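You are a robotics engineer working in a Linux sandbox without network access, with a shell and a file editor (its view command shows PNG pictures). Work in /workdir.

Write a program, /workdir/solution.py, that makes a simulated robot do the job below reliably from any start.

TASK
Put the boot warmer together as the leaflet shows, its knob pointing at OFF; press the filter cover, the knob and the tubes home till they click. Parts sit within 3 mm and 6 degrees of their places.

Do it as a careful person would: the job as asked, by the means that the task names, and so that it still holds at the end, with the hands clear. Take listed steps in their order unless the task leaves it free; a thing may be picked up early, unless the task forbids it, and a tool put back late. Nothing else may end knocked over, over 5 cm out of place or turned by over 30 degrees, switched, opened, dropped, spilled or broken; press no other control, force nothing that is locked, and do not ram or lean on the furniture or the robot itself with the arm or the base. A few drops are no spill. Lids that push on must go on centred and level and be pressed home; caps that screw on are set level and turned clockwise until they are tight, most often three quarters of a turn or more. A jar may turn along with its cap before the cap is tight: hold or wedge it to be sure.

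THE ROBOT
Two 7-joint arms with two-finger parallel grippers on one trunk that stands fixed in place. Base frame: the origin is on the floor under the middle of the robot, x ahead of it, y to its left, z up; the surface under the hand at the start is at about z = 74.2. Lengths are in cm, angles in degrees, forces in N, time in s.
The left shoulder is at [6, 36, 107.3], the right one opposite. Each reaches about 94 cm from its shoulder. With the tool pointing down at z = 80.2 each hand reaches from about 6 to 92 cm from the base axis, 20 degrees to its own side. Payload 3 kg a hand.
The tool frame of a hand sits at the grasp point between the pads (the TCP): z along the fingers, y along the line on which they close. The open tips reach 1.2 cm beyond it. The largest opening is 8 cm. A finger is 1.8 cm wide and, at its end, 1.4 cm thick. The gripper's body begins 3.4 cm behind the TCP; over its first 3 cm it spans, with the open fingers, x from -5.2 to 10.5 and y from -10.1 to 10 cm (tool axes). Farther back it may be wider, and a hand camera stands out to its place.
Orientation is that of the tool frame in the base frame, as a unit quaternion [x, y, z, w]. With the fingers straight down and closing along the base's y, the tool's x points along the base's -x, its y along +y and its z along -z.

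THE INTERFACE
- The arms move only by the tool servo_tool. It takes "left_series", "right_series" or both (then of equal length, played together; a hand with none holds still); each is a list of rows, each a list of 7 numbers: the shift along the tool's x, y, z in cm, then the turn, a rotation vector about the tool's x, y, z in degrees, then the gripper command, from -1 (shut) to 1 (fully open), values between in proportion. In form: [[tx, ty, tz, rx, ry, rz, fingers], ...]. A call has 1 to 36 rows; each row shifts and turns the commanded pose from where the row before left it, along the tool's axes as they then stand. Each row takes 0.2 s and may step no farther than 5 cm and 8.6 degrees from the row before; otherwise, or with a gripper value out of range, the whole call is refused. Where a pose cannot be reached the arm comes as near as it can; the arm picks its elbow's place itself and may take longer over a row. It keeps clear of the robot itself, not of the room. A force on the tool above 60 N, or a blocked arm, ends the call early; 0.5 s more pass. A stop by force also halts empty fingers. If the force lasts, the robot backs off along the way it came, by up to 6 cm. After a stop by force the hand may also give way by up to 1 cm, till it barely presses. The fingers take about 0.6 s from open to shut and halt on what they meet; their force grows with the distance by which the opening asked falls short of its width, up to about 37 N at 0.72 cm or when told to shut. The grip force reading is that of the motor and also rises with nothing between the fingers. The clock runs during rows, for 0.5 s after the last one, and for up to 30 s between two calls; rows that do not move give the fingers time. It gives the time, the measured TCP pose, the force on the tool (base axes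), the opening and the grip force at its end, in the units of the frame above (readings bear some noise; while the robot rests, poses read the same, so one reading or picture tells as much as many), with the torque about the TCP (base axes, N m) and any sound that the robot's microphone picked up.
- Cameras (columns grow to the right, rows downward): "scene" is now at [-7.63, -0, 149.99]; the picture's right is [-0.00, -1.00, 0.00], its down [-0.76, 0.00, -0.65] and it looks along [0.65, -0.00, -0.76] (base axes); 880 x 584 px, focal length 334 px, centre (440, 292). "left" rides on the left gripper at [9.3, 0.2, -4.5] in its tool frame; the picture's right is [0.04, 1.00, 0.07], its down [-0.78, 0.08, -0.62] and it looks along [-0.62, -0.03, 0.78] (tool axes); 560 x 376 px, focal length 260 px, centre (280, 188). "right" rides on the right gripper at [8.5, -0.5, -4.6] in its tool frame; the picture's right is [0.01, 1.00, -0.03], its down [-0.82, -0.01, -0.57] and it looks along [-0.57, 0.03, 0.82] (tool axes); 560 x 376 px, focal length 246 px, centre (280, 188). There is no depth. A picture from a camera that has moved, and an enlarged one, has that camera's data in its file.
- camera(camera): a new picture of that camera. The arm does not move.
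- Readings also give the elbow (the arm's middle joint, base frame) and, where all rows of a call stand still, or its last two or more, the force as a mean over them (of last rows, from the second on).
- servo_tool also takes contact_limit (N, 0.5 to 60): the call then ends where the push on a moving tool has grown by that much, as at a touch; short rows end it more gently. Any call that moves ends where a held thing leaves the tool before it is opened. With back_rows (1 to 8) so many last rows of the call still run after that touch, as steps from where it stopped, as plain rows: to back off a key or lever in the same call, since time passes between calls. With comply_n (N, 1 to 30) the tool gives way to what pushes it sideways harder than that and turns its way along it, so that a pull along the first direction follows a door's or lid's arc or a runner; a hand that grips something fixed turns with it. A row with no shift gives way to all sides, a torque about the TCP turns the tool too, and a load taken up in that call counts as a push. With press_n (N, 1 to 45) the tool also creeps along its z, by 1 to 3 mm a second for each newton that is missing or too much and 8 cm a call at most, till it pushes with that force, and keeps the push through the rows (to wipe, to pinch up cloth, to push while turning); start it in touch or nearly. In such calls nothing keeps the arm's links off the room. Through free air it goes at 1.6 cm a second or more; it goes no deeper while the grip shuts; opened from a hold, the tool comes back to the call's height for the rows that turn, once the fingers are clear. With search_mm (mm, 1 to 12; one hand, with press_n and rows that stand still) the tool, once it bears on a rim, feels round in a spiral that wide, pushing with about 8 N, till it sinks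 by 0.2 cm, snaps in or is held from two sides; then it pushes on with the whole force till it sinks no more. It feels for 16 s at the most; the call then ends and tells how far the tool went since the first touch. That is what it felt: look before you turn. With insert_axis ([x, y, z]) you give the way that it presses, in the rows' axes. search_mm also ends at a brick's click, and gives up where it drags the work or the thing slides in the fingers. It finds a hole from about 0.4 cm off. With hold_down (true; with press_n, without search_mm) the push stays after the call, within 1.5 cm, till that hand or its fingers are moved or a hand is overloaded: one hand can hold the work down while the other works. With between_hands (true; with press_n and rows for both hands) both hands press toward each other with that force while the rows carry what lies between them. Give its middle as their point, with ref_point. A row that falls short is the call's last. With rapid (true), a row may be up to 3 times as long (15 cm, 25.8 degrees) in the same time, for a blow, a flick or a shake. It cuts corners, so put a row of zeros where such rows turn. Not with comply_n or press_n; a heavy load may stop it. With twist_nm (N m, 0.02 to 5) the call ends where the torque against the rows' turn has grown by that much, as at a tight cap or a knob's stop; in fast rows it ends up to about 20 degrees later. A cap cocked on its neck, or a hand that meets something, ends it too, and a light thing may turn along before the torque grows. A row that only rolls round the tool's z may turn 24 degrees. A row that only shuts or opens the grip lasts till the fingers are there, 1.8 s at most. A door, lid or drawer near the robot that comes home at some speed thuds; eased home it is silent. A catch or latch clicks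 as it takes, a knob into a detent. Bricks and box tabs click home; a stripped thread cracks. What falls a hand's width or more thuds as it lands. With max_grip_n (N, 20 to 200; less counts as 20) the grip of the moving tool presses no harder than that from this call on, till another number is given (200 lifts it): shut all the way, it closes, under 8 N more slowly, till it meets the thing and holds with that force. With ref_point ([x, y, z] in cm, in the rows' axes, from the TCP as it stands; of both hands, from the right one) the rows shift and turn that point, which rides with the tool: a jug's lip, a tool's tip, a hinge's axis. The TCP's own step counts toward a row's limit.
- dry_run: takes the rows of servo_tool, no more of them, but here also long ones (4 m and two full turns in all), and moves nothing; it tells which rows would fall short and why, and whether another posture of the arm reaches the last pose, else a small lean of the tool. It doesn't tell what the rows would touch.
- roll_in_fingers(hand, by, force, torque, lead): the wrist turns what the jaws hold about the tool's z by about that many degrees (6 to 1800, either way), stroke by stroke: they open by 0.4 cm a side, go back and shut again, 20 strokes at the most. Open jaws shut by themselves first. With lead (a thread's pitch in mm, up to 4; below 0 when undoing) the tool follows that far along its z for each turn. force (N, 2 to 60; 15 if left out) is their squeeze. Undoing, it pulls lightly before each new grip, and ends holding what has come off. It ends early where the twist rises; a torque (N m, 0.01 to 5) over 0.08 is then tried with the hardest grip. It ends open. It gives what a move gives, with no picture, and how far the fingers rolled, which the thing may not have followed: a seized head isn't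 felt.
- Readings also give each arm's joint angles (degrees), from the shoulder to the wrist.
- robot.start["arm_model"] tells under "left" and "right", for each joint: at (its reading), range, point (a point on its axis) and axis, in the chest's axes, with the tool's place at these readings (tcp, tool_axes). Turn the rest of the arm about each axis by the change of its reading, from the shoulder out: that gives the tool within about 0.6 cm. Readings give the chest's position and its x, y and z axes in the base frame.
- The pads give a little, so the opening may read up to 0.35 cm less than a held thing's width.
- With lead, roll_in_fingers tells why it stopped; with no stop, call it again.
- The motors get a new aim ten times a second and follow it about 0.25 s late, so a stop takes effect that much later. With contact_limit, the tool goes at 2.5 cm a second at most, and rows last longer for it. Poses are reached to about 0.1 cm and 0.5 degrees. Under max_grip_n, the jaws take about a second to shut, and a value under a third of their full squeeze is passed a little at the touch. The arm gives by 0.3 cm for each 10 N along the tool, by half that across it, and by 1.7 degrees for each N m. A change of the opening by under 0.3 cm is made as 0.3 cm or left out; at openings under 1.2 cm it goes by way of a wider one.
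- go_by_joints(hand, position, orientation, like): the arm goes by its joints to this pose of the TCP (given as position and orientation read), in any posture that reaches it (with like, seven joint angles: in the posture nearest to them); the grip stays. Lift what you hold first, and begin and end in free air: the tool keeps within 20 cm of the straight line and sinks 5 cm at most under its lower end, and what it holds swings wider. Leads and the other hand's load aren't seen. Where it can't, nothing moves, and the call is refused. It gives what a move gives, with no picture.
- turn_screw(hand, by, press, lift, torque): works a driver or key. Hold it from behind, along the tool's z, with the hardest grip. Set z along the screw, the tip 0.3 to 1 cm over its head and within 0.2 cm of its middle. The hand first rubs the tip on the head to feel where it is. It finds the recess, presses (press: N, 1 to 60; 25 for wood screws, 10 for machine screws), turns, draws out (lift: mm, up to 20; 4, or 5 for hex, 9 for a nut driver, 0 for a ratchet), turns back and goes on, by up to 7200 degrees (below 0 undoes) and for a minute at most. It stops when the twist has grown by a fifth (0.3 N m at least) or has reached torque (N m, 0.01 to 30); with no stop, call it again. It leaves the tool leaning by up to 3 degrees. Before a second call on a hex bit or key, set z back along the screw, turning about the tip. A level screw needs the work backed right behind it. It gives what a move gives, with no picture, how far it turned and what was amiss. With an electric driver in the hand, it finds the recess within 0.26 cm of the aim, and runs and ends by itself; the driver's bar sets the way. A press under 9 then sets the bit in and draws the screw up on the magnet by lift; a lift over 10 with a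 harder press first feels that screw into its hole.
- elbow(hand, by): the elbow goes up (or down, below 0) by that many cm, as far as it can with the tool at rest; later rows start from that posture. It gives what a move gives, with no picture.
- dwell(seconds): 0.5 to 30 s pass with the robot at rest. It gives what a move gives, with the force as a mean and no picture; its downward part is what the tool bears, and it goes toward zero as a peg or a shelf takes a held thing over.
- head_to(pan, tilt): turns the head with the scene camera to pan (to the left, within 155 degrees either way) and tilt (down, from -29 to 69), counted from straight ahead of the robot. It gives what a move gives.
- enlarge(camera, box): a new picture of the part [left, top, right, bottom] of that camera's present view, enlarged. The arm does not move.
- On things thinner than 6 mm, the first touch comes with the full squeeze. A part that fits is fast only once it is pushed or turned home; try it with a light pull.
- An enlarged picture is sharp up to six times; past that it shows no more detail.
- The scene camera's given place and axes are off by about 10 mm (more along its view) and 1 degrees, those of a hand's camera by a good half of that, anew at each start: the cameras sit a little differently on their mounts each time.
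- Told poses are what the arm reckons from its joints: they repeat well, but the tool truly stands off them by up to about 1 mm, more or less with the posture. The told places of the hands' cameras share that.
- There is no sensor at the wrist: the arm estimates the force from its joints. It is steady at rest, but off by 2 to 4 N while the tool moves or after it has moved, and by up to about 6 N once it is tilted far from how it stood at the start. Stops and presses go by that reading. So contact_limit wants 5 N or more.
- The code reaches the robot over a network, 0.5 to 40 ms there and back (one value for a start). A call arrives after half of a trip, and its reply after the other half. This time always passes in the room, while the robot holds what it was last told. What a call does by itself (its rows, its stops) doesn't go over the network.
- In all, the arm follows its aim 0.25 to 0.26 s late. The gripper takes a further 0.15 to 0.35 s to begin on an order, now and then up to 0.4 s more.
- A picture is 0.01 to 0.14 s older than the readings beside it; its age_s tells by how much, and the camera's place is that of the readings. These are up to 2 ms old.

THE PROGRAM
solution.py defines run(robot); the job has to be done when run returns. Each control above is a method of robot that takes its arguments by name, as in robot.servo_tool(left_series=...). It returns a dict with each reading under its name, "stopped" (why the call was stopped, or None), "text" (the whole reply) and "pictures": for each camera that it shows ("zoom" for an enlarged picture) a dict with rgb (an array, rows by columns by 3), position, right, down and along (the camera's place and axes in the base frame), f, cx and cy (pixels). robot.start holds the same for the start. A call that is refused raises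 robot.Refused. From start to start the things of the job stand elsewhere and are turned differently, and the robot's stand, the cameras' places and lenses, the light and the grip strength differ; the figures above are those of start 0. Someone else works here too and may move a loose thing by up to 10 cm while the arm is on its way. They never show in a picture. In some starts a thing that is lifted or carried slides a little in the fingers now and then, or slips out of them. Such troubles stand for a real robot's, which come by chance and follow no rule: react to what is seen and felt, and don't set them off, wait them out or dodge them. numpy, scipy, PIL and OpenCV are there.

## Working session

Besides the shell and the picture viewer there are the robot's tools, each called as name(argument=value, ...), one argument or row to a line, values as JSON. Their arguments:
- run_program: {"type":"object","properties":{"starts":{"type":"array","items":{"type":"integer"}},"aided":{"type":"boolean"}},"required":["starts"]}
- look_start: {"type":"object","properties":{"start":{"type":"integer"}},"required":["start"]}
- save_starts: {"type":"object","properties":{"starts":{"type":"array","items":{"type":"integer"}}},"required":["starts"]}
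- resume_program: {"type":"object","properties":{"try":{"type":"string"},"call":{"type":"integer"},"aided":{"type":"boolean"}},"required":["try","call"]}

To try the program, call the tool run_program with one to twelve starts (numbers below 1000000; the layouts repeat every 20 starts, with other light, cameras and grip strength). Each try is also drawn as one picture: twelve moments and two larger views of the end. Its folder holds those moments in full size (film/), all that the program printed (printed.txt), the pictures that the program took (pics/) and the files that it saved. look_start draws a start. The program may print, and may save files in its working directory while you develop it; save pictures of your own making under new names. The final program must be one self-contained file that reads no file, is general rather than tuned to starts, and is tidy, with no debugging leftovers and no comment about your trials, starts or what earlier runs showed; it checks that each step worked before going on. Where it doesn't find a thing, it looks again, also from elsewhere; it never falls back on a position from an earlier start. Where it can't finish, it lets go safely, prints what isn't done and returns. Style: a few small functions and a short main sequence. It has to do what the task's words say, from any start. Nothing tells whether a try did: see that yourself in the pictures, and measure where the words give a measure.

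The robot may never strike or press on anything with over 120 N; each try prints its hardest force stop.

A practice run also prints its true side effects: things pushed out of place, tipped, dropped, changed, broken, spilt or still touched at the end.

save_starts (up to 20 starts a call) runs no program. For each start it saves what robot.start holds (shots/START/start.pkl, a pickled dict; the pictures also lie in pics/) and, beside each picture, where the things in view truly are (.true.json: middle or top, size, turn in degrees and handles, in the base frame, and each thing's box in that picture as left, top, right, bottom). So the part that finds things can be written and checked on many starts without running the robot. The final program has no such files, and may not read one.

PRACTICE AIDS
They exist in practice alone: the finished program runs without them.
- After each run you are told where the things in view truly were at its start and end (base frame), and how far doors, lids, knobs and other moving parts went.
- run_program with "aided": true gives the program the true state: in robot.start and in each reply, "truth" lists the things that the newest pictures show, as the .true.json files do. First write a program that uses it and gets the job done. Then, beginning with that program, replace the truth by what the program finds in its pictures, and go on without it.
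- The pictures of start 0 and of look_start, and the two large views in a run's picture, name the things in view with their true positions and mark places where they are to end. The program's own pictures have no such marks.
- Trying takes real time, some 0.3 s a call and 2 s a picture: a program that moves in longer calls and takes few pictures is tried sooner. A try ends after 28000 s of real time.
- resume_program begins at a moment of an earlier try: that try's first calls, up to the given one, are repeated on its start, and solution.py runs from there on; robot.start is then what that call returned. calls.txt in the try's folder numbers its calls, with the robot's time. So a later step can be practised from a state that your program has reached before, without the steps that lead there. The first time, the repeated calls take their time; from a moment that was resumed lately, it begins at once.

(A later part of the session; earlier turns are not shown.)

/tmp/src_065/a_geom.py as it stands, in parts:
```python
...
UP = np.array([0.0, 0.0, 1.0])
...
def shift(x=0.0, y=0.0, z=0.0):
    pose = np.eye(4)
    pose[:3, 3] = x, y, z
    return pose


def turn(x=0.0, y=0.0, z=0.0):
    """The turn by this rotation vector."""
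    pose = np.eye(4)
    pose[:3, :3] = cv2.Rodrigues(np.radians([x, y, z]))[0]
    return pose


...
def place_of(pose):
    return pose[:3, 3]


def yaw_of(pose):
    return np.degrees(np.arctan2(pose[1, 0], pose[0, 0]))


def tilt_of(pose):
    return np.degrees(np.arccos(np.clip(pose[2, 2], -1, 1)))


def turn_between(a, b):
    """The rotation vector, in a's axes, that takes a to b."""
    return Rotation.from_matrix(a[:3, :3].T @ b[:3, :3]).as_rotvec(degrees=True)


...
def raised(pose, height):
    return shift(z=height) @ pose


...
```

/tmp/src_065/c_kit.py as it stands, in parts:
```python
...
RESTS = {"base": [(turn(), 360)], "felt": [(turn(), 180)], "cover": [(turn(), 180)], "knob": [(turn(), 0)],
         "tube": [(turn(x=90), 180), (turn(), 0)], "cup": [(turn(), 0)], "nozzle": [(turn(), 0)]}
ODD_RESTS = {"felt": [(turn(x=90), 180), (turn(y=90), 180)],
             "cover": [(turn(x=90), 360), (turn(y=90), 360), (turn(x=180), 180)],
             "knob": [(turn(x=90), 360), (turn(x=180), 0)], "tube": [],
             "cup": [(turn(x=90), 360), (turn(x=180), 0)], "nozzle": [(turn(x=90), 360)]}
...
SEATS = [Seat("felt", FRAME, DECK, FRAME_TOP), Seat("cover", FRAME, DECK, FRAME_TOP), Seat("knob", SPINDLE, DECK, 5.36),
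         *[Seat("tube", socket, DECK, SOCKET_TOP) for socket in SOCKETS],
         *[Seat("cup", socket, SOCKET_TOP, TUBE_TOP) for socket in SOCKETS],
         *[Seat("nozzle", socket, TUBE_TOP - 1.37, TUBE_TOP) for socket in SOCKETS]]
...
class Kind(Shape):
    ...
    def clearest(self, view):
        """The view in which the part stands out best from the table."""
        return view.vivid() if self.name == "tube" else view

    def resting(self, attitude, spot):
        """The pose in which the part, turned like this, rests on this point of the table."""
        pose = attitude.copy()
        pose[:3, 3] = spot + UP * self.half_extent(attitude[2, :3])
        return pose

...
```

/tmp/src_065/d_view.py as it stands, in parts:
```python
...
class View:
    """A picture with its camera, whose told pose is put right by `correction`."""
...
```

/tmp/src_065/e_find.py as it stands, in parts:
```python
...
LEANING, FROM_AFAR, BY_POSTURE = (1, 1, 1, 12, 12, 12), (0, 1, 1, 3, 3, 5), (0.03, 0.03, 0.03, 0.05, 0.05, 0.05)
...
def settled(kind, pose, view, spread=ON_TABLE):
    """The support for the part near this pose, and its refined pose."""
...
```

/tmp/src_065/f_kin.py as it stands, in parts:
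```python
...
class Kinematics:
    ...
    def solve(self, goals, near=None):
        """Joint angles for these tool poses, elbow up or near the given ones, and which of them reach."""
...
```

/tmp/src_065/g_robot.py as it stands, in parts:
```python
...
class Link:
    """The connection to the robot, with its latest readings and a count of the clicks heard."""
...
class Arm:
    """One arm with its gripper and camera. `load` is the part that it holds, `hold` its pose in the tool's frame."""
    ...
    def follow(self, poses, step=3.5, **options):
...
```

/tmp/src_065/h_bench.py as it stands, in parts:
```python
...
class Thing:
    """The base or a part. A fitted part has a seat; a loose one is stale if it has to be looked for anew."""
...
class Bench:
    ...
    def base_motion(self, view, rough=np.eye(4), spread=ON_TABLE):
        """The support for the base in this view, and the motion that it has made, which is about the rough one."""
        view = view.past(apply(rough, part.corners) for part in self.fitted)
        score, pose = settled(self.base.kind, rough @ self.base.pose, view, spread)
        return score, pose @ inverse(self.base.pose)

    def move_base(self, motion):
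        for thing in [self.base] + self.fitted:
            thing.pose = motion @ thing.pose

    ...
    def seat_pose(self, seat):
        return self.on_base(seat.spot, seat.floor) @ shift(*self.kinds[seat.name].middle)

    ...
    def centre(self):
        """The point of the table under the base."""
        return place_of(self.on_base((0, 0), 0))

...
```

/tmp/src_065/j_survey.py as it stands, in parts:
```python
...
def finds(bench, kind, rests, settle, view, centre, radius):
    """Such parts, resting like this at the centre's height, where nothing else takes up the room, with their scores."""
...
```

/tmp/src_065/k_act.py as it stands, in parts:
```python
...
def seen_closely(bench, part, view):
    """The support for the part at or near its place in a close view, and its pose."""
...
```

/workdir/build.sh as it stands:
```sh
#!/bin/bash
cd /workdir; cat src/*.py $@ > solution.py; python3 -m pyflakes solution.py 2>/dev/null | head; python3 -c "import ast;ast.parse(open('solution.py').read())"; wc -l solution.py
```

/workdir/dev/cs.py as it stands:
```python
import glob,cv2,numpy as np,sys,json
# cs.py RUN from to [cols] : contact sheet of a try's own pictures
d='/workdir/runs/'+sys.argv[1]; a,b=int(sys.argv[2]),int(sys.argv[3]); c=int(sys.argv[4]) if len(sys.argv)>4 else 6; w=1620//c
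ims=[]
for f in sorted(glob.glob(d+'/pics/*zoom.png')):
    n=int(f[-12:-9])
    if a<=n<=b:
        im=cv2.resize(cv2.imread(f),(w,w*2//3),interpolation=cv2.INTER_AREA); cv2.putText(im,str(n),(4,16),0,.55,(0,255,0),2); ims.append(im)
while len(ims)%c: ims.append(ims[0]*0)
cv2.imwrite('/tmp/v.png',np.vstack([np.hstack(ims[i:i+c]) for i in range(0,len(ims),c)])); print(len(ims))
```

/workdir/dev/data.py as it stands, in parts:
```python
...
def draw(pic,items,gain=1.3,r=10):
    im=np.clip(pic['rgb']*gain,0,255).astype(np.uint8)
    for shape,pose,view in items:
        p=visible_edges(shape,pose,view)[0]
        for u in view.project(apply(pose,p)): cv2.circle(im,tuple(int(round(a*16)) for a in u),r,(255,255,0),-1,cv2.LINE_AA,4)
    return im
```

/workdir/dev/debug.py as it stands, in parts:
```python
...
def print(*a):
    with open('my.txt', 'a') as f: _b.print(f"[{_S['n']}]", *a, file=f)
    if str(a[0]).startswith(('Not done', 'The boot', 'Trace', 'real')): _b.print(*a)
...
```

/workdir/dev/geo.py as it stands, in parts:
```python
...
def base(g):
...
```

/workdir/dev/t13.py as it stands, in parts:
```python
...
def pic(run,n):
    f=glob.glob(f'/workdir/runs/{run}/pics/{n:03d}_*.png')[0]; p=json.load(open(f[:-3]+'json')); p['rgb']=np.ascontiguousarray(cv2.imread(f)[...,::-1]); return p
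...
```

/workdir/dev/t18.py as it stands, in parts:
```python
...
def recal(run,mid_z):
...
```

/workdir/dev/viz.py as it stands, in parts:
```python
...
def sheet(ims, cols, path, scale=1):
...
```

View /tmp/v.png

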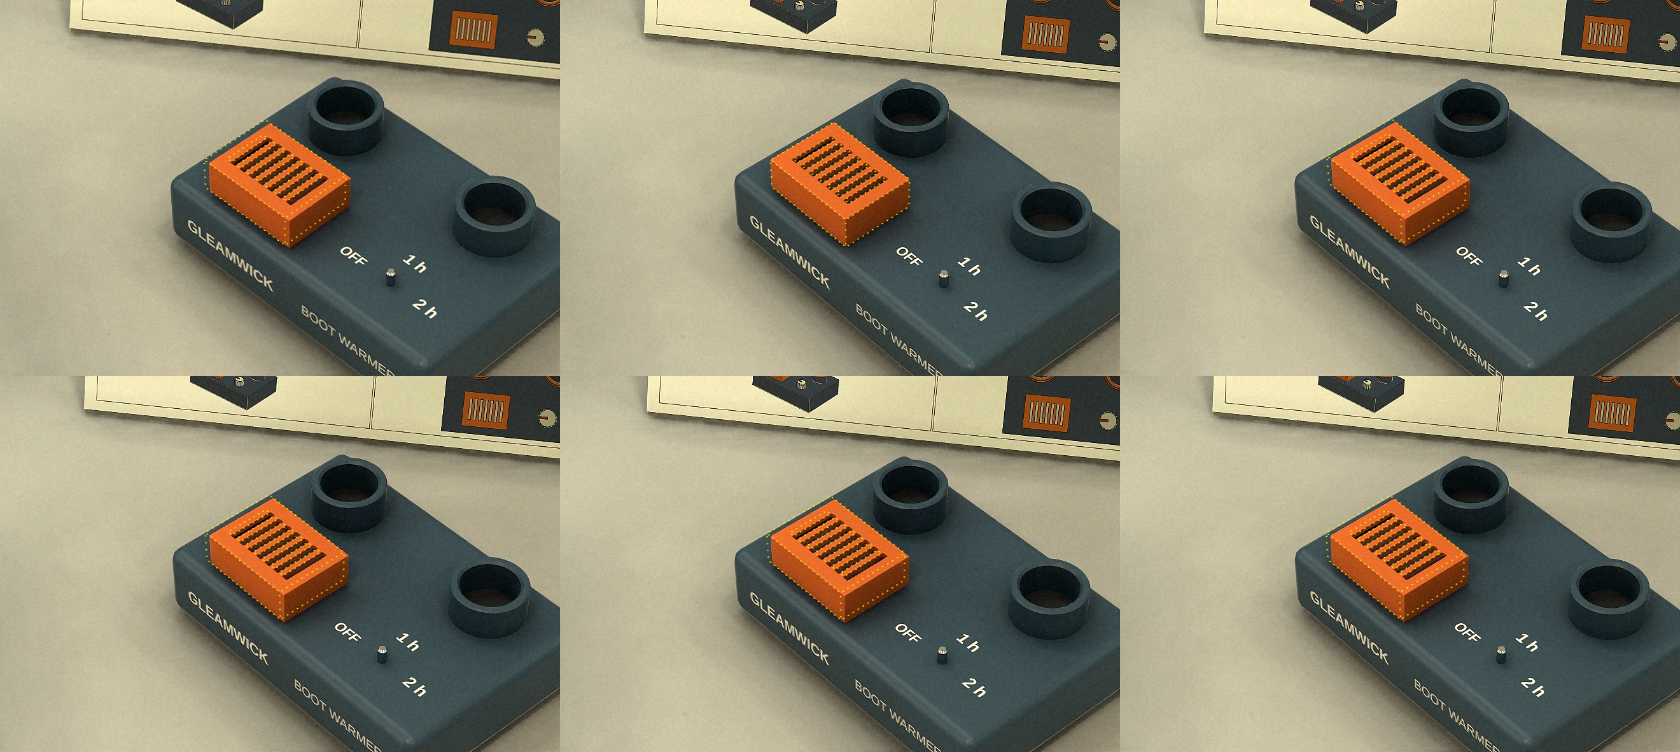

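```bash
cd /workdir/dev && sed -n 1,120p ../src/e_find.py; timeout 500 python3 - <<'EOF'
from t18 import *
run='065_start267'; b,cams=recal(run,77.8)
seat=SEATS[1]; kind=b.kinds['cover']
b.parts=[Thing(b.kinds[s.name],b.seat_pose(s),s) for s in SEATS[:2]]; ims=[]
for nb,n in ((121,122),(144,145),(144,165),(144,187),(207,208),(231,232),(231,243)):
    for k in range(3):
        s,m=b.base_motion(View(pic(run,n),*cams['scene'])); b.move_base(m)
    print('base',round(s,2),place_of(b.base.pose),yaw_of(b.base.pose))
    v=View(pic(run,n),*cams['scene']); goal=b.seat_pose(seat)
    for dx in (-.35,0,.35):
      for h in (0,.7):
        s,p=settled(kind,raised(goal@shift(dx),h),v,FROM_AFAR); print('  ',n,dx,h,round(s,2),place_of(p)-place_of(goal),turn_between(goal,p))
    ims.append(cv2.resize(draw(pic(run,n),[(kind,goal,v),(b.base.kind,b.base.pose,v)],r=7),(560,376)))
sheet(ims[:6],3,'/tmp/v.png')
EOF
```

```text
# ---------------------------------------------------------------- finding things

# How far a fit may stray from its start: along x, y and z, and about them.
ON_TABLE, ADRIFT = (1, 1, 0, 0, 0, 10), (1, 1, 1, 3, 3, 5)
LEANING, FROM_AFAR, BY_POSTURE = (1, 1, 1, 12, 12, 12), (0, 1, 1, 3, 3, 5), (0.03, 0.03, 0.03, 0.05, 0.05, 0.05)
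SURE, LIKELY = 0.5, 0.35
ENOUGH = {"felt": 0.6, "cover": 0.6, "knob": 0.62, "tube": 0.5, "cup": 0.7, "nozzle": 0.65}


def square(centre, radius, step):
    """A level grid of points about the centre."""
    count = max(1, round(2 * radius / step))
    line = (np.arange(count) - (count - 1) / 2) * step
    return centre + np.stack(np.meshgrid(line, line, 0, indexing="ij"), -1).reshape(-1, 3)


def refined(kind, pose, view, spread=ON_TABLE, reaches=(0.7, 0.5, 0.3, 0.2, 0.1)):
    """The pose near this one in which the part's edges lie best on the picture's."""
    return nudged(pose, fit_edges(lambda x: [(kind, nudged(pose, x), view)], spread, reaches))


def aimed(knob, pose, view):
    """The knob's pose turned so that its pointer lies on the red mark, and whether such a mark is in full view."""
    angles = np.radians(np.arange(0, 360, 2))
    rays = -np.c_[np.cos(angles), np.sin(angles), 0 * angles][:, None] * np.linspace(0.4, 1, 6)[:, None]
    rays = apply(pose, rays * knob.scale + knob.middle)
    red = view.sample(view.project(rays), view.warmth).mean(axis=1)
    red -= np.median(red)
    mark = np.maximum(red - red.max() / 2, 0)
    marked = red.max() > 0.08 and view.shows(rays[mark > 0]).mean() > 0.9
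    return pose @ turn(z=np.angle(mark @ np.exp(1j * angles), deg=True)), marked


def share_shown(kind, pose, view):
    return view.shows(apply(pose, kind.inner_points)).mean()


def edge_support(shape, pose, view):
    """From 0 to 1: how much of the shape's visible edges the picture bears out."""
    points, normals, lengths = visible_edges(shape, pose, view)
    if len(points) < 8:
        return 0.0
    pixels = view.project(apply(pose, points))
    slack = max(0.7, 0.05 * view.focal / view.depth(place_of(pose)))
    met = view.sample(pixels[:, None] + np.linspace(-slack, slack, 5)[:, None] * normals[:, None], view.crisp)
    return np.average(np.einsum("nkd,nd->nk", met, doubled(normals)).max(axis=1).clip(0), weights=lengths)


def support(kind, pose, view):
    """From 0 to 1: how well edges and colours bear out that the part is there, as far as the view shows it."""
    inner = apply(pose, kind.inner_points)
    inner = inner[view.shows(inner)]
    if len(inner) < 5:
        return 0.0
    colour = view.sample(view.project(inner), view.coloured(*COLOURS[kind.name])).mean()
    return edge_support(kind, pose, view) * np.interp(colour, (0.6, 0.95) if kind.name == "felt" else (0, 0.7), (0, 1))


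def share_bluer(kind, pose, view):
    """The share of the part's edges along which it is bluer than what shows beside it."""
    points, normals, lengths = visible_edges(kind, pose, view)
    pixels, gap = view.project(apply(pose, points)), 0.6 * normals * view.focal / view.depth(place_of(pose))
    own = np.median(view.sample(view.project(apply(pose, kind.inner_points)), view.warmth))
    beside = np.maximum(view.sample(pixels + gap, view.warmth), view.sample(pixels - gap, view.warmth))
    return lengths @ (beside > own + 0.015) / max(lengths.sum(), 1)


def settled(kind, pose, view, spread=ON_TABLE):
    """The support for the part near this pose, and its refined pose."""
    pose, marked = refined(kind, pose, view, spread), True
    if kind.name == "knob" and apply(inverse(pose), place_of(view.pose))[2] > 0:
        pose = refined(kind, aimed(kind, pose, view)[0], view, spread, (0.3, 0.2, 0.1))
        pose, marked = aimed(kind, pose, view)
    return support(kind, pose, view) * (1 if marked else 0.5), pose


def propped(kind, pose, view):
    """The same for a part that stands on the table at about this slant."""
    starts = [kind.resting(pose @ turn(x=tilt), Thing(kind, pose).foot) for tilt in (-7, -3.5, 0, 3.5, 7)]
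    return best_of(settled(kind, followed([Thing(kind, start)], view, 0.9) @ start, view, LEANING) for start in starts)


def askew(kind, pose, view):
    """The same for a part that leans on something, whichever way."""
    starts = [nudged(pose, np.r_[0, 0, 0, apply(turn(z=yaw_of(pose) + bearing), [tilt, 0, 0])])
              for bearing in range(0, 360, 45) for tilt in (20, 40)]
    return best_of(settled(kind, followed([Thing(kind, start)], view, 1.5) @ start, view, LEANING) for start in starts)


def guesses(kind, rests, view, centre, radius, bodies=(), step=0.45):
    """Rough scores and poses of the part within a level square about the centre, outside these bodies."""
    depth = norm(centre - place_of(view.pose))
    grain = view.grain(max(1.2, 0.38 * step * view.focal / depth))
    colour = view.coloured(*COLOURS[kind.name]) * view.open
    width = int(kind.size[1] * 1.4 * view.focal / depth) + 1
    promise = np.minimum(cv2.blur(colour, (width, width)) / 0.12, cv2.blur(norm(grain), (width, width)) / 0.06)
    tile = 2 * radius / np.ceil(2 * radius / (0.22 * depth))
    for middle, (rest, period) in itertools.product(square(centre, radius, tile), rests):
        offsets = square(np.zeros(3), tile / 2, step)
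        spots = place_of(kind.resting(rest, middle)) + offsets
        promising = (view.sample(view.project(spots), promise) > 1) & view.shows(spots)
        offsets = offsets[promising & (least_gaps(bodies, spots) > 0.5)]
        for yaw in np.arange(0, max(period, 1), 200 * step / kind.size.max()) if len(offsets) else []:
            pose = kind.resting(turn(z=yaw) @ rest, middle)
            score = shifted_scores(kind, pose, offsets, view, grain, colour)
            for best in np.argsort(-score)[:12]:
                yield score[best], shift(*offsets[best]) @ pose


def shifted_scores(kind, pose, offsets, view, grain, colour):
    points, runs = kind.outline(apply(inverse(pose), place_of(view.pose)))
    along = view.project(apply(pose, points + runs / 2)) - view.project(apply(pose, points - runs / 2))
    lengths = np.cumsum(norm(along))
    chosen = np.searchsorted(lengths, np.linspace(0, lengths[-1], 56, endpoint=False))
    met = view.sample(view.project(apply(pose, points[chosen]) + offsets[:, None]), grain)
    inner = view.sample(view.project(apply(pose, kind.inner_points[:12]) + offsets[:, None]), colour)
    return -np.einsum("nkd,kd->n", met, doubled(unit(along[chosen]))) / 56 * np.minimum(inner.mean(axis=1) / 0.7, 1)


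def likeliest(kind, scored_poses, count):
base 0.78 [67.3   0.71 77.87] -131.83101004658897
   122 -0.35 0 0.98 [0.23 0.12 0.01] [-0.15  0.36  0.32]
   122 -0.35 0.7 0.72 [0.23 0.63 0.47] [-0.12 -0.95 -0.31]
   122 0 0 0.69 [ 0.   -0.16 -0.01] [-0.05  0.45  0.33]
   122 0 0.7 0.73 [0.   0.37 0.47] [-0.41  0.26  0.31]
   122 0.35 0 0.74 [-0.23 -0.46 -0.03] [0.17 0.23 0.32]
   122 0.35 0.7 0.98 [-0.23  0.08  0.45] [-0.31 -0.13  0.15]
base 0.8 [67.42  1.52 77.87] -134.6124664940152
   145 -0.35 0 0.97 [ 0.25  0.14 -0.01] [-0.22  0.32  0.15]
   145 -0.35 0.7 0.74 [0.25 0.63 0.5 ] [-0.19 -0.08  0.11]
   145 0 0 0.69 [ 0.   -0.13 -0.02] [-0.11  0.44  0.09]
   145 0 0.7 0.73 [0.   0.35 0.47] [-0.21 -0.34 -0.07]
   145 0.35 0 0.75 [-0.25 -0.41 -0.05] [0.11 0.38 0.24]
   145 0.35 0.7 0.98 [-0.25  0.09  0.46] [-0.34 -0.19 -0.03]
base 0.8 [67.42  1.51 77.87] -134.65320014062658
   165 -0.35 0 0.97 [ 0.25  0.11 -0.  ] [-0.26  0.31 -0.47]
   165 -0.35 0.7 0.74 [0.25 0.59 0.52] [-0.17  0.08 -0.41]
   165 0 0 0.69 [ 0.   -0.16 -0.02] [-0.02  0.38 -0.47]
   165 0 0.7 0.73 [0.   0.32 0.48] [-0.21 -0.39 -0.67]
   165 0.35 0 0.75 [-0.25 -0.43 -0.05] [ 0.08  0.33 -0.47]
   165 0.35 0.7 0.97 [-0.25  0.06  0.47] [-0.32 -0.2  -0.66]
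base 0.79 [67.44  1.62 77.87] -134.51409725595806
   187 -0.35 0 0.97 [ 0.25  0.11 -0.01] [-0.25  0.32 -0.24]
   187 -0.35 0.7 0.74 [0.25 0.59 0.51] [-0.16  0.04 -0.24]
   187 0 0 0.76 [ 0.   -0.15  0.  ] [ 0.33 -3.98 -2.97]
   187 0 0.7 0.73 [0.   0.31 0.47] [-0.21 -0.38 -0.49]
   187 0.35 0 0.7 [-0.25 -0.42 -0.02] [ 0.49 -2.83 -1.95]
   187 0.35 0.7 0.98 [-0.25  0.05  0.46] [-0.33 -0.19 -0.43]
base 0.79 [67.49  1.67 77.87] -134.7414261618847
   208 -0.35 0 0.97 [ 0.25  0.12 -0.01] [-0.27  0.31 -0.25]
   208 -0.35 0.7 0.74 [0.25 0.6  0.51] [-0.16  0.11 -0.18]
   208 0 0 0.69 [ 0.   -0.16 -0.02] [-0.04  0.37 -0.27]
   208 0 0.7 0.73 [0.   0.32 0.48] [-0.21 -0.36 -0.41]
   208 0.35 0 0.75 [-0.25 -0.43 -0.05] [ 0.17  0.17 -0.24]
   208 0.35 0.7 0.98 [-0.25  0.06  0.46] [-0.3  -0.2  -0.45]
base 0.79 [67.5   2.01 77.87] -134.9798967147595
   232 -0.35 0 0.97 [ 0.25  0.15 -0.01] [-0.25  0.33  0.06]
   232 -0.35 0.7 0.74 [0.25 0.63 0.5 ] [-0.21  0.12  0.14]
   232 0 0 0.7 [ 0.   -0.13 -0.03] [-0.02  0.37 -0.01]
   232 0 0.7 0.73 [0.   0.35 0.47] [-0.19 -0.3  -0.15]
   232 0.35 0 0.74 [-0.25 -0.4  -0.06] [ 0.1   0.19 -0.09]
   232 0.35 0.7 0.97 [-0.25  0.09  0.46] [-0.33 -0.18 -0.11]
base 0.79 [67.5   2.01 77.87] -134.9963612540403
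   243 -0.35 0 0.73 [0.25 0.37 0.11] [-0.35  0.46  0.06]
   243 -0.35 0.7 0.74 [0.25 0.61 0.36] [-0.18  0.21  0.14]
   243 0 0 0.97 [0.   0.09 0.08] [-0.26  0.15 -0.09]
   243 0 0.7 0.73 [0.   0.34 0.34] [-0.37  0.27  0.05]
   243 0.35 0 0.68 [-0.25 -0.18  0.06] [-0.11  0.39  0.04]
   243 0.35 0.7 0.97 [-0.25  0.06  0.31] [-0.31 -0.11 -0.17]
```

View /tmp/v.png

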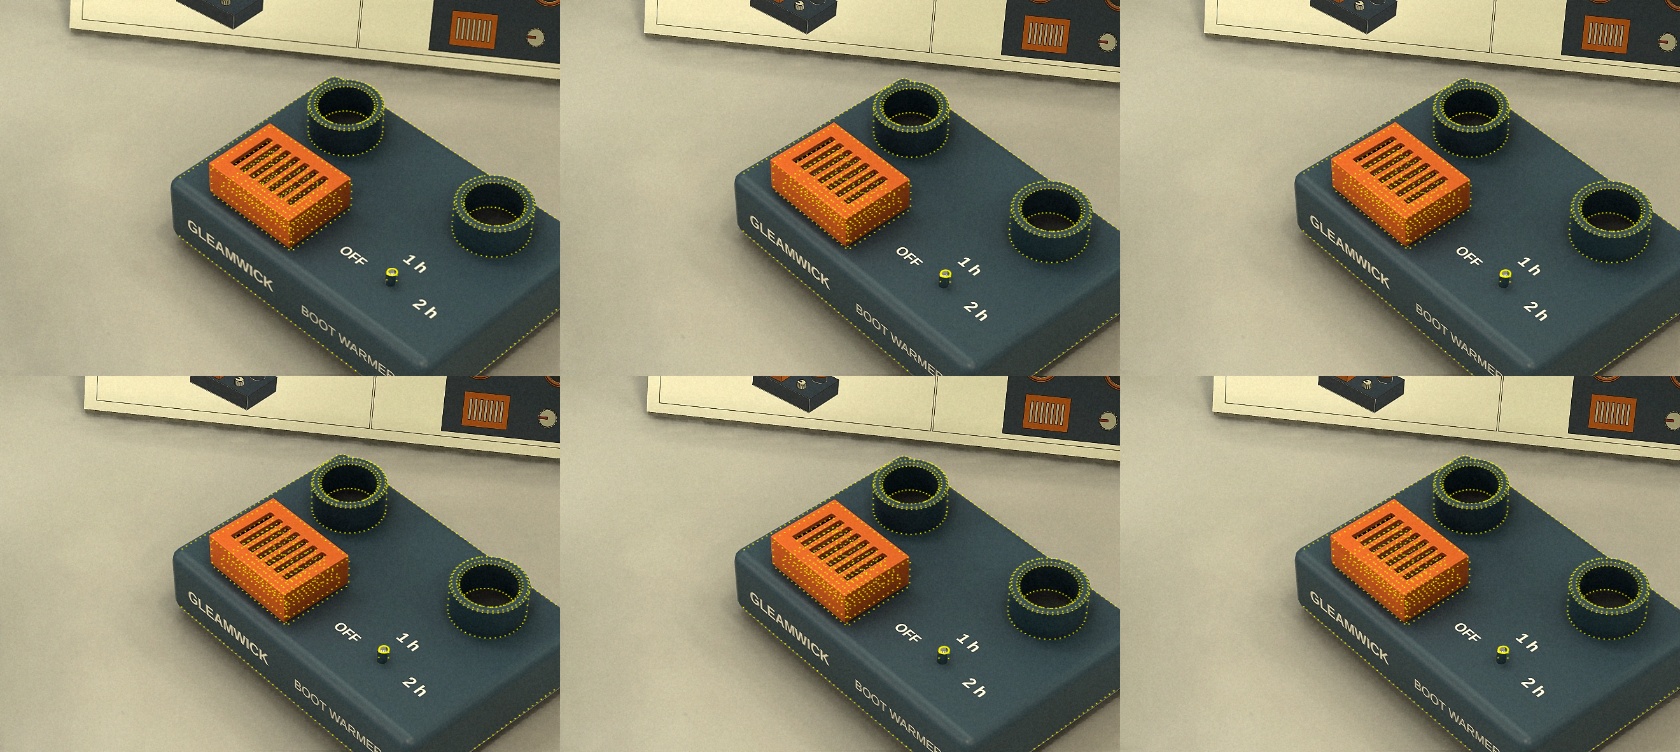

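```bash
cd /workdir && python3 dev/cs.py 065_start264 80 150 6 && cp /tmp/v.png /tmp/v1.png && python3 dev/cs.py 065_start273 85 185 7 && cp /tmp/v.png /tmp/v2.png; ls runs/065_start272/film; cat runs/065_start272/pics/322_zoom.json; sed -n '/^def clutter_discs/,$p' src/e_find.py | head -5; sed -n '/^def followed/,/^def /p' src/e_find.py
```

```text
18
21
00_0s.png
01_47s.png
02_100s.png
03_159s.png
04_235s.png
05_340s.png
06_467s.png
07_657s.png
08_919s.png
09_1137s.png
10_1335s.png
11_1485s.png
{"position": [55.72, 27.07, 101.59], "right": [0.0361, -0.0417, -0.9985], "down": [0.983, 0.1812, 0.028], "along": [0.1798, -0.9825, 0.0476], "f": 257.7, "cx": 280.0, "cy": 188.0, "age_s": 0.037}def clutter_discs(view, centre):
    """Middles and radii of discs that cover the rough things on the table about the centre."""
    count, step = 220, 0.5
    points = square(centre, count * step / 2, step).reshape(count, count, 3)
    pixels = view.project(points)
def followed(things, view, radius, yaws=(0,)):
    """The level motion, within this radius and by one of these yaws, after which the things lie best on the view."""
    offsets, pivot = square(np.zeros(3), radius, 0.3), shift(*place_of(things[0].pose))
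    grain = view.grain(max(1.2, 0.2 * view.focal / view.depth(place_of(pivot))))
    colours = {thing.kind: view.coloured(*COLOURS[thing.kind.name]) for thing in things}
    found = []
    for motion in (pivot @ turn(z=yaw) @ inverse(pivot) for yaw in yaws):
        scores = sum(shifted_scores(thing.kind, motion @ thing.pose, offsets, view, grain, colours[thing.kind])
                     * thing.kind.size.max() for thing in things)
        found.append((scores.max(), shift(*offsets[scores.argmax()]) @ motion))
    return best_of(found)[1]


def lined_up(kind, pose, view, radius):
```

View /tmp/v1.png

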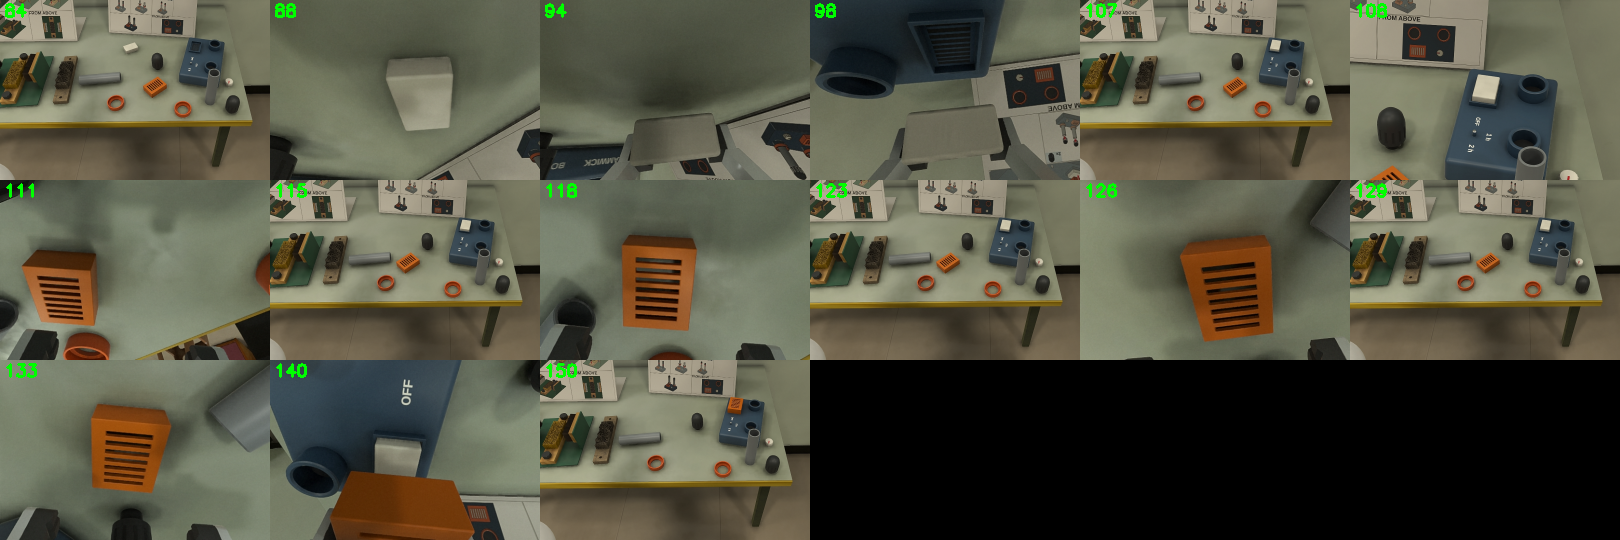

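View /tmp/v2.png

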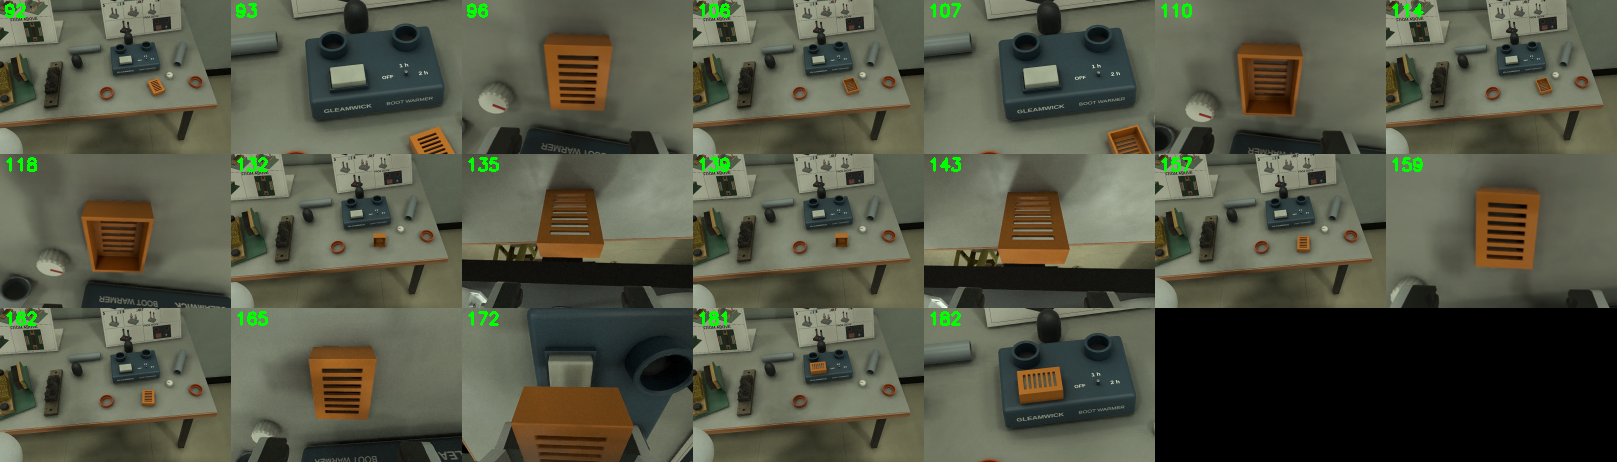

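```bash
cd /workdir/dev && sed -n '/^def likeliest/,/^def /p' ../src/e_find.py; sed -n '/^def match_edges/,$p' ../src/d_view.py; timeout 560 python3 - <<'EOF'
from t18 import *
run='065_start264'; b,cams=recal(run,77.5); kind=b.kinds['cover']
def which(n):
    p=pic(run,n); return p
part=Thing(kind,kind.resting(turn(z=127),np.r_[56.1,1.1,b.centre[2]])); b.parts=[part]; ims=[]
for n in (111,118,126,133):
    for c in ('left','right'):
        v=kind.clearest(View(pic(run,n),*cams[c])); s,p=seen_closely(b,part,v); print(n,c,round(s,2),place_of(p),round(yaw_of(p)),round(tilt_of(p)))
        ims.append(cv2.resize(draw(pic(run,n),[(kind,p,v)],r=7),(420,282)))
for n in (115,123,129):
    b.parts=[]; v=View(pic(run,n),*cams['scene'])
    for R in (RESTS,ODD_RESTS):
        f=sorted(finds(b,kind,R,settled,v,b.centre+[-5,15,0],45),key=lambda x:-x[0])[:3]
        print(n,[(round(s,2),place_of(p.pose).round(2).tolist(),round(yaw_of(p.pose)),round(tilt_of(p.pose))) for s,p in f])
sheet(ims,4,'/tmp/v.png')
EOF
```

```text
def likeliest(kind, scored_poses, count):
    """The best poses, leaving out those that only repeat a better one."""
    chosen = []
    for _, pose in sorted(scored_poses, key=lambda guess: -guess[0]):
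        if all(distance(pose, other) > kind.size[1] / 2 or pose[2, :3] @ other[2, :3] < 0.9 for other in chosen):
            chosen.append(pose)
            if len(chosen) == count:
                break
    return chosen


def best_of(scored):
def match_edges(shape, pose, view, reach):
    """Pair the shape's edge points with the picture's edges within `reach` cm of them."""
    points, normals, lengths = visible_edges(shape, pose, view)
    if not len(points):
        return points, normals, normals, lengths
    pixels = view.project(apply(pose, points))
    per_cm = view.focal / view.depth(apply(pose, points))
    steps = np.linspace(-1, 1, 25)
    spans = np.maximum(reach * per_cm, 2.5)[:, None] * normals
    sideways = normals[:, ::-1] * [1, -1] * np.clip(lengths / 3, 1, 3)[:, None]
    grid = (pixels[:, None, None] + steps[:, None, None] * spans[:, None, None]
            + np.array([[-1], [0], [1]]) * sideways[:, None, None])
    gap = (normals * np.maximum(norm(spans) / 12, 1)[:, None])[:, None, None]
    outer, inner = (view.sample(grid + way, view.colours).mean(axis=2) for way in (gap, -gap))
    rise, contrast = norm(outer - inner), norm(np.log(outer / inner))[:, 1:-1]
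    before, middle, after = rise[:, :-2], rise[:, 1:-1], rise[:, 2:]
    merit = ((middle >= before) & (middle > after)) * contrast / (contrast + 0.15) * np.exp(-1.5 * steps[1:-1] ** 2)
    best = np.arange(len(points)), merit.argmax(axis=1)
    vertex = (before - after)[best] / np.minimum(2 * (before + after - 2 * middle)[best], -1e-6)
    found = pixels + (steps[1:-1][best[1]] + np.clip(vertex, -1, 1) / 12)[:, None] * spans
    trust = (merit[best] > 0) * np.clip((contrast[best] - 0.02) / 0.1, 0, 1) * lengths / per_cm
    return points, found, normals / per_cm[:, None], trust


def improved(x, model, matches, spread, tolerance):
    """The model's parameters after one robust step toward these matches."""
    def misses(x):
        return np.concatenate([np.sum((view.project(apply(pose, points)) - found) * normals, axis=1)
                               for (_, pose, view), (points, found, normals, _) in zip(model(x), matches)])

    free = np.flatnonzero(spread)
    changes, trust, miss = np.diag(spread)[free], np.concatenate([match[3] for match in matches]), misses(x)
    slopes = np.stack([(misses(x + 1e-3 * change) - miss) / 1e-3 for change in changes], 1)
    step = np.zeros(len(free))
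    for _ in range(5):
        weights = trust / (tolerance ** 2 + (miss + slopes @ step) ** 2)
        step = -np.linalg.solve(slopes.T * weights @ slopes + np.eye(len(free)),
                                slopes.T @ (weights * miss) + x[free] / np.take(spread, free))
    return x + step @ changes


def fit_edges(model, spread, reaches):
    """The parameters, expected within `spread` of zero, for which the (shape, pose, view) triples
    that model(parameters) lists lie best on the pictures' edges."""
    x = np.zeros(len(spread))
    for reach in reaches:
        x = improved(x, model, [match_edges(*triple, reach) for triple in model(x)], spread, 0.3 * reach)
    return x


111 left 0.68 [58.31  6.46 74.86] 127 21
111 right 0.69 [58.62  6.41 74.91] 127 20
118 left 0.65 [59.42  6.13 75.42] 124 21
118 right 0.77 [60.11  5.   77.32] -85 112
126 left 0.3 [60.09  5.11 77.37] 111 90
126 right 0.8 [60.28  5.4  74.51] 123 42
133 left 0.8 [61.79  4.62 74.37] 132 38
133 right 0.66 [59.14  6.23 74.79] 121 19
115 [(np.float64(0.96), [58.77, 7.55, 74.95], 129, 0), (np.float64(0.37), [42.48, -8.18, 74.95], 176, 0), (np.float64(0.25), [50.71, 15.85, 74.95], 23, 0)]
115 [(np.float64(0.69), [58.77, 7.54, 74.95], 129, 180), (np.float64(0.39), [40.86, -7.72, 77.37], 176, 90), (np.float64(0.37), [55.08, 6.48, 76.44], 127, 90)]
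123 [(np.float64(0.96), [58.77, 7.55, 74.95], 129, 0), (np.float64(0.37), [42.48, -8.26, 74.95], 177, 0), (np.float64(0.25), [50.69, 15.86, 74.95], 23, 0)]
123 [(np.float64(0.69), [58.77, 7.54, 74.95], 129, 180), (np.float64(0.39), [40.85, -7.72, 77.37], 176, 90), (np.float64(0.38), [43.4, -7.94, 74.95], 165, 180)]
129 [(np.float64(0.96), [58.76, 7.55, 74.95], 129, 0), (np.float64(0.37), [42.47, -8.26, 74.95], 177, 0), (np.float64(0.22), [50.21, 15.52, 74.95], 21, 0)]
129 [(np.float64(0.69), [58.76, 7.54, 74.95], 129, 180), (np.float64(0.38), [40.73, -7.68, 77.37], 173, 90), (np.float64(0.38), [43.44, -7.94, 74.95], 165, 180)]
```

View /tmp/v.png

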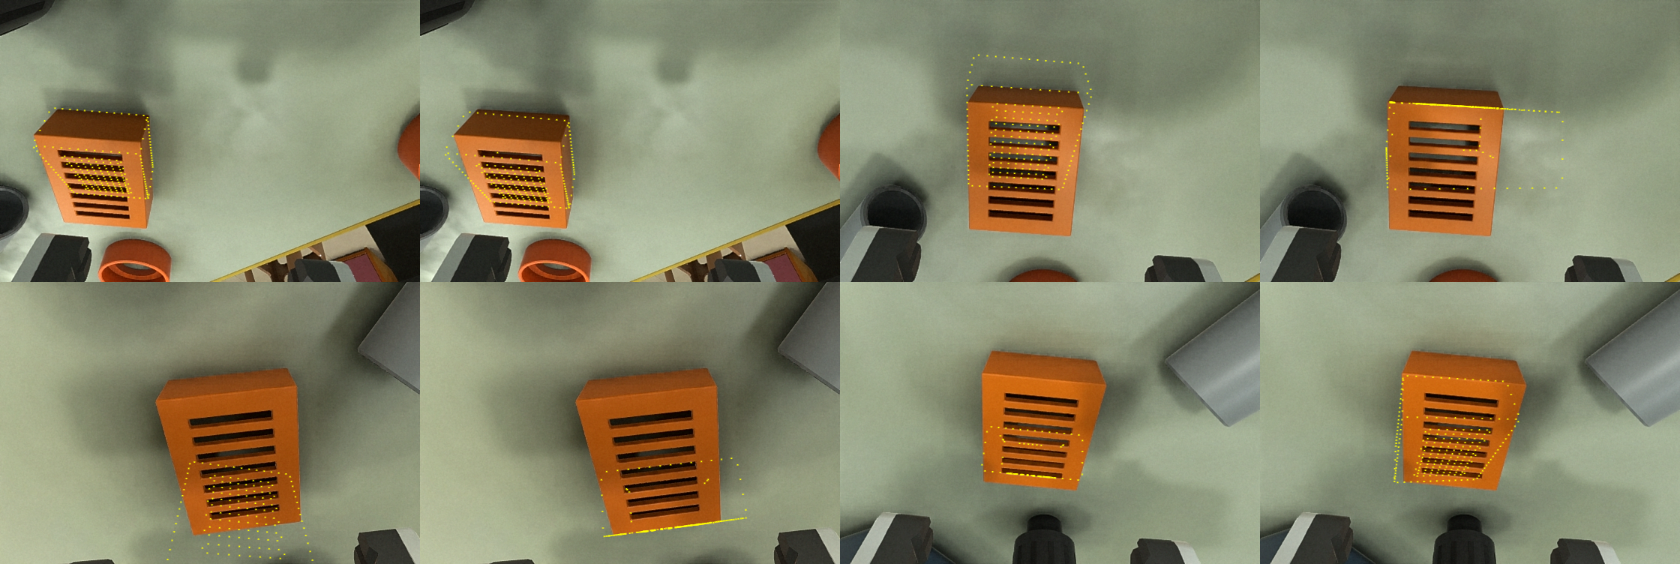

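```bash
cd /workdir && cat > dev/probe272.py <<'EOF'


def run(robot):
    link = Link(robot)
    print(link.readings["arm_model"]["left"]["range"] if "arm_model" in link.readings else None)
    arm = Arm(link, "left")
    np.set_printoptions(precision=2, suppress=True)
    print(arm.pose, arm.joints)
    start = arm.pose
    print("solve", arm.kinematics.solve([raised(start, -h) for h in (0, 3, 6)], arm.joints), arm.kinematics.solve([raised(start, -h) for h in (0, 3, 6)]))
    rows = [[*(-UP @ start[:3, :3]).tolist(), 0, 0, 0, -1]] * 6
    print(robot.dry_run(left_series=rows)["text"])
    arm.opening = 0
    for k in range(3):
        arm.follow([raised(start, -3.2)], step=1.5)
        print(place_of(arm.pose) - place_of(start), turn_between(start, arm.pose), arm.joints)
        print(link.readings["text"][:900])
EOF
./build.sh dev/probe272.py
```

```text
2139 solution.py
```

resume_program(
  try="065_start272",
  call=282,
)

```text
start 272: the program ran to its end; ended at 798 s after 5 calls; force stops 1, the hardest at 65 N; side effects: warmer nozzle is still touched; warmer tube is still touched; picture: runs/066_start272/film.png
truly, at the start (base frame, cm): boot warmer base middle [65.4, 14.9, 77.5], turned -95.0 degrees; felt filter middle [46.0, 35.6, 74.9], turned -101.0 degrees; drip cup middle [63.4, -13.2, 74.8], turned 150.0 degrees; nozzle middle [55.9, 34.9, 77.5], turned -94.0 degrees; drip cup middle [50.6, -9.4, 74.8], turned -80.0 degrees; nozzle middle [63.9, -2.2, 77.5], turned -18.0 degrees; filter cover middle [81.8, -7.7, 75.1], turned 157.0 degrees; timer knob middle [72.0, 33.6, 74.9], turned -173.0 degrees; air tube middle [71.9, 39.6, 75.7], turned -82.0 degrees; air tube middle [83.3, 4.7, 75.7], turned 169.0 degrees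; worn sole brush middle [63.4, 50.4, 76.1], turned -87.0 degrees; boot scraper middle [56.1, 65.1, 78.7], turned -85.0 degrees; thumb nut middle [46.5, 64.2, 77.4], turned -85.0 degrees; new sole brush middle [56.1, 65.1, 76.9], turned -85.0 degrees; thumb nut middle [65.6, 66.0, 77.4], turned -85.0 degrees
truly, at the end (base frame, cm): boot warmer base middle [57.1, 14.7, 77.5], turned -99.0 degrees; felt filter middle [54.2, 19.4, 79.8], turned -98.0 degrees; drip cup middle [61.4, 20.0, 81.8], turned 148.0 degrees; nozzle middle [61.6, 19.9, 98.5], turned -60.0 degrees; drip cup middle [59.6, 8.5, 81.8], turned -66.0 degrees; nozzle middle [59.6, 8.4, 95.0], turned -11.0 degrees; filter cover middle [54.2, 19.4, 80.0], turned -98.0 degrees; timer knob middle [52.7, 10.6, 79.8], turned -95.0 degrees; air tube middle [61.3, 20.0, 86.0], turned 59.0 degrees; air tube middle [59.6, 8.5, 86.0], turned -84.0 degrees; worn sole brush middle [63.4, 50.4, 76.1], turned -87.0 degrees; leaflet middle [99.0, 12.4, 87.8], turned -89.0 degrees
truly, parts that move: light switch rocker turns from -7 (shut) to 7 (open) degrees: 7 at the start, 7 to 7 on the way, 7 at the end
.8
left_joint angles: [-9.3, 38.3, 5.1, 97.6, 66.5, 107.0, -49.0]
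left_elbow: [31.79, 39.5, 127.02]
right_position: [35.89, -51.99, 114.32]
right_orientation: [0.173, 0.985, 0.002, 0.001]
right_ft_force: [0.8, -1.4, 0.1]
right_torque: [0.19, 0.04, 0.1]
right_grip_width: 4.57
right_gripper_force: 0.1
right_joint angles: [-25.6, -40.3, -2.0, 144.9, -1.2, 75.3, -7.0]
right_elbow: [-6.9, -30.1, 136.69]
left joints allow a turn about the tool's z of: [160.0, -170.0]
chest position: [-0.07, -0.03, 107.29]
chest axes: [[1.0, 0.0, 0.0006], [0.0, 1.0, 0.0001], [-0.0006, -0.0001, 1.0]]
head pan, tilt: [10.2, 47.6]
[ 0.07 -0.06 -2.37] [-0.7   0.16  0.19] [ -9.1  38.4   5.   97.4  66.4 106.8 -48.8]
time_s: 796.7
left_position: [61.71, 19.96, 98.48]
left_orientation: [0.145, 0.697, -0.688, -0.14]
left_ft_force: [-8.6, 8.0, 39.4]
left_torque: [0.35, 0.11, 0.92]
left_grip_width: 6.77
left_gripper_force: 19.0
left_joint angles: [-9.1, 38.4, 5.0, 97.4, 66.4, 106.8, -48.8]
left_elbow: [31.91, 39.42, 126.89]
right_position: [35.85, -52.0, 114.33]
right_orientation: [0.173, 0.985, 0.001, 0.002]
right_ft_force: [0.9, -1.4, 0.1]
right_torque: [0.22, 0.03, 0.11]
right_grip_width: 4.57
right_gripper_force: 0.0
right_joint angles: [-25.6, -40.3, -2.0, 144.9, -1.2, 75.3, -7.0]
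right_elbow: [-6.9, -30.1, 136.69]
left joints allow a turn about the tool's z of: [160.0, -170.0]
chest position: [-0.11, -0.04, 107.29]
chest axes: [[1.0, 0.0, 0.001], [0.0, 1.0, 0.0002], [-0.001, -0.0002, 1.0]]
head pan, tilt: [10.2, 47.6]
[ 0.15  0.09 -2.43] [-0.34 -0.18  0.43] [ -9.6  38.4   5.4  97.6  66.6 106.6 -49.1]
time_s: 797.7
left_position: [61.79, 20.11, 98.42]
left_orientation: [0.144, 0.695, -0.691, -0.137]
left_ft_force: [-3.8, 5.2, 2.0]
left_torque: [-0.17, 0.27, 0.93]
left_grip_width: 6.78
left_gripper_force: 20.1
left_joint angles: [-9.6, 38.4, 5.4, 97.6, 66.6, 106.6, -49.1]
left_elbow: [31.8, 39.6, 127.01]
right_position: [35.97, -51.93, 114.34]
right_orientation: [0.173, 0.985, 0.002, 0.001]
right_ft_force: [-1.5, 0.0, 0.7]
right_torque: [0.06, -0.22, 0.01]
right_grip_width: 4.57
right_gripper_force: 0.1
right_joint angles: [-25.6, -40.3, -2.0, 144.9, -1.2, 75.3, -7.0]
right_elbow: [-6.9, -30.1, 136.69]
left joints allow a turn about the tool's z of: [160.0, -170.0]
chest position: [0.03, 0.01, 107.29]
chest axes: [[1.0, -0.0001, -0.0001], [0.0001, 1.0, -0.0002], [0.0001, 0.0002, 1.0]]
head pan, tilt: [10.2, 47.6]
stops so far: 1, the hardest at 65 N
stopped in row 1 (left hand): the fo
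```

```bash
cd /workdir && ./build.sh && python3 - <<'EOF'
import glob,re
for d in sorted(glob.glob('runs/06[345]_*')):
    L=[l.split() for l in open(d+'/calls.txt')]
    t=[float(l[1]) for l in L]
    print(d[5:],len(L),[(L[i][0],round(t[i]),round(t[i]-t[i-1],1)) for i in range(60,len(L)) if t[i]-t[i-1]>12 and L[i][3]=='servo_tool' and L[i-1][3]=='servo_tool' and L[i-2][3]=='servo_tool'])
EOF
ls -d runs/0[345]* | awk -F_ '{print $1}' | uniq -c | tr '\n' ' '; f=$(ls runs/05*/mycalls.txt | tail -8 | head -1); echo $f; grep -n "search_mm" -B2 -A2 $f | cut -c1-420 | head -30
```

```text
2122 solution.py
063_start240 304 [('241', 693, 17.5)]
063_start241 220 []
063_start242 265 [('258', 710, 12.7)]
063_start243 246 [('94', 293, 17.7)]
063_start244 249 []
063_start245 234 []
063_start246 568 []
063_start247 262 []
063_start248 296 []
063_start249 232 [('209', 581, 17.9)]
063_start250 250 []
063_start251 407 []
064_start252 253 []
064_start253 245 []
064_start254 259 [('234', 658, 17.9)]
064_start255 355 [('348', 1138, 18.1)]
064_start256 220 []
064_start257 293 [('80', 255, 17.4), ('202', 607, 18.7)]
064_start258 251 []
064_start259 274 [('267', 727, 18.1)]
064_start260 261 []
064_start261 229 []
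064_start262 272 [('249', 689, 17.9)]
064_start263 304 [('214', 613, 12.4), ('262', 742, 20.2)]
065_start264 264 []
065_start265 243 [('169', 489, 18.8)]
065_start266 241 [('84', 264, 16.9)]
065_start267 375 [('89', 272, 17.2), ('110', 328, 15.6), ('189', 508, 17.1), ('367', 969, 17.9)]
065_start268 268 []
065_start269 243 []
065_start270 241 []
065_start271 268 []
065_start272 535 [('121', 375, 17.6), ('200', 587, 17.1), ('504', 1396, 17.1), ('528', 1468, 18.4)]
065_start273 327 [('161', 503, 17.3)]
065_start274 275 []
065_start275 320 [('180', 575, 17.5), ('259', 784, 16.1)]
      2 runs/030      12 runs/031       8 runs/032       1 runs/033       1 runs/034       2 runs/035      12 runs/036       1 runs/037       1 runs/038       1 runs/039       1 runs/040       6 runs/041      12 runs/042      12 runs/043      12 runs/044       2 runs/045       1 runs/046       1 runs/047      12 runs/048       1 runs/049       1 runs/050       1 runs/051       1 runs/052      12 runs/053      12 runs/054       3 runs/055       1 runs/056       1 runs/057       6 runs/058       1 runs/059 runs/057_start222/mycalls.txt
```

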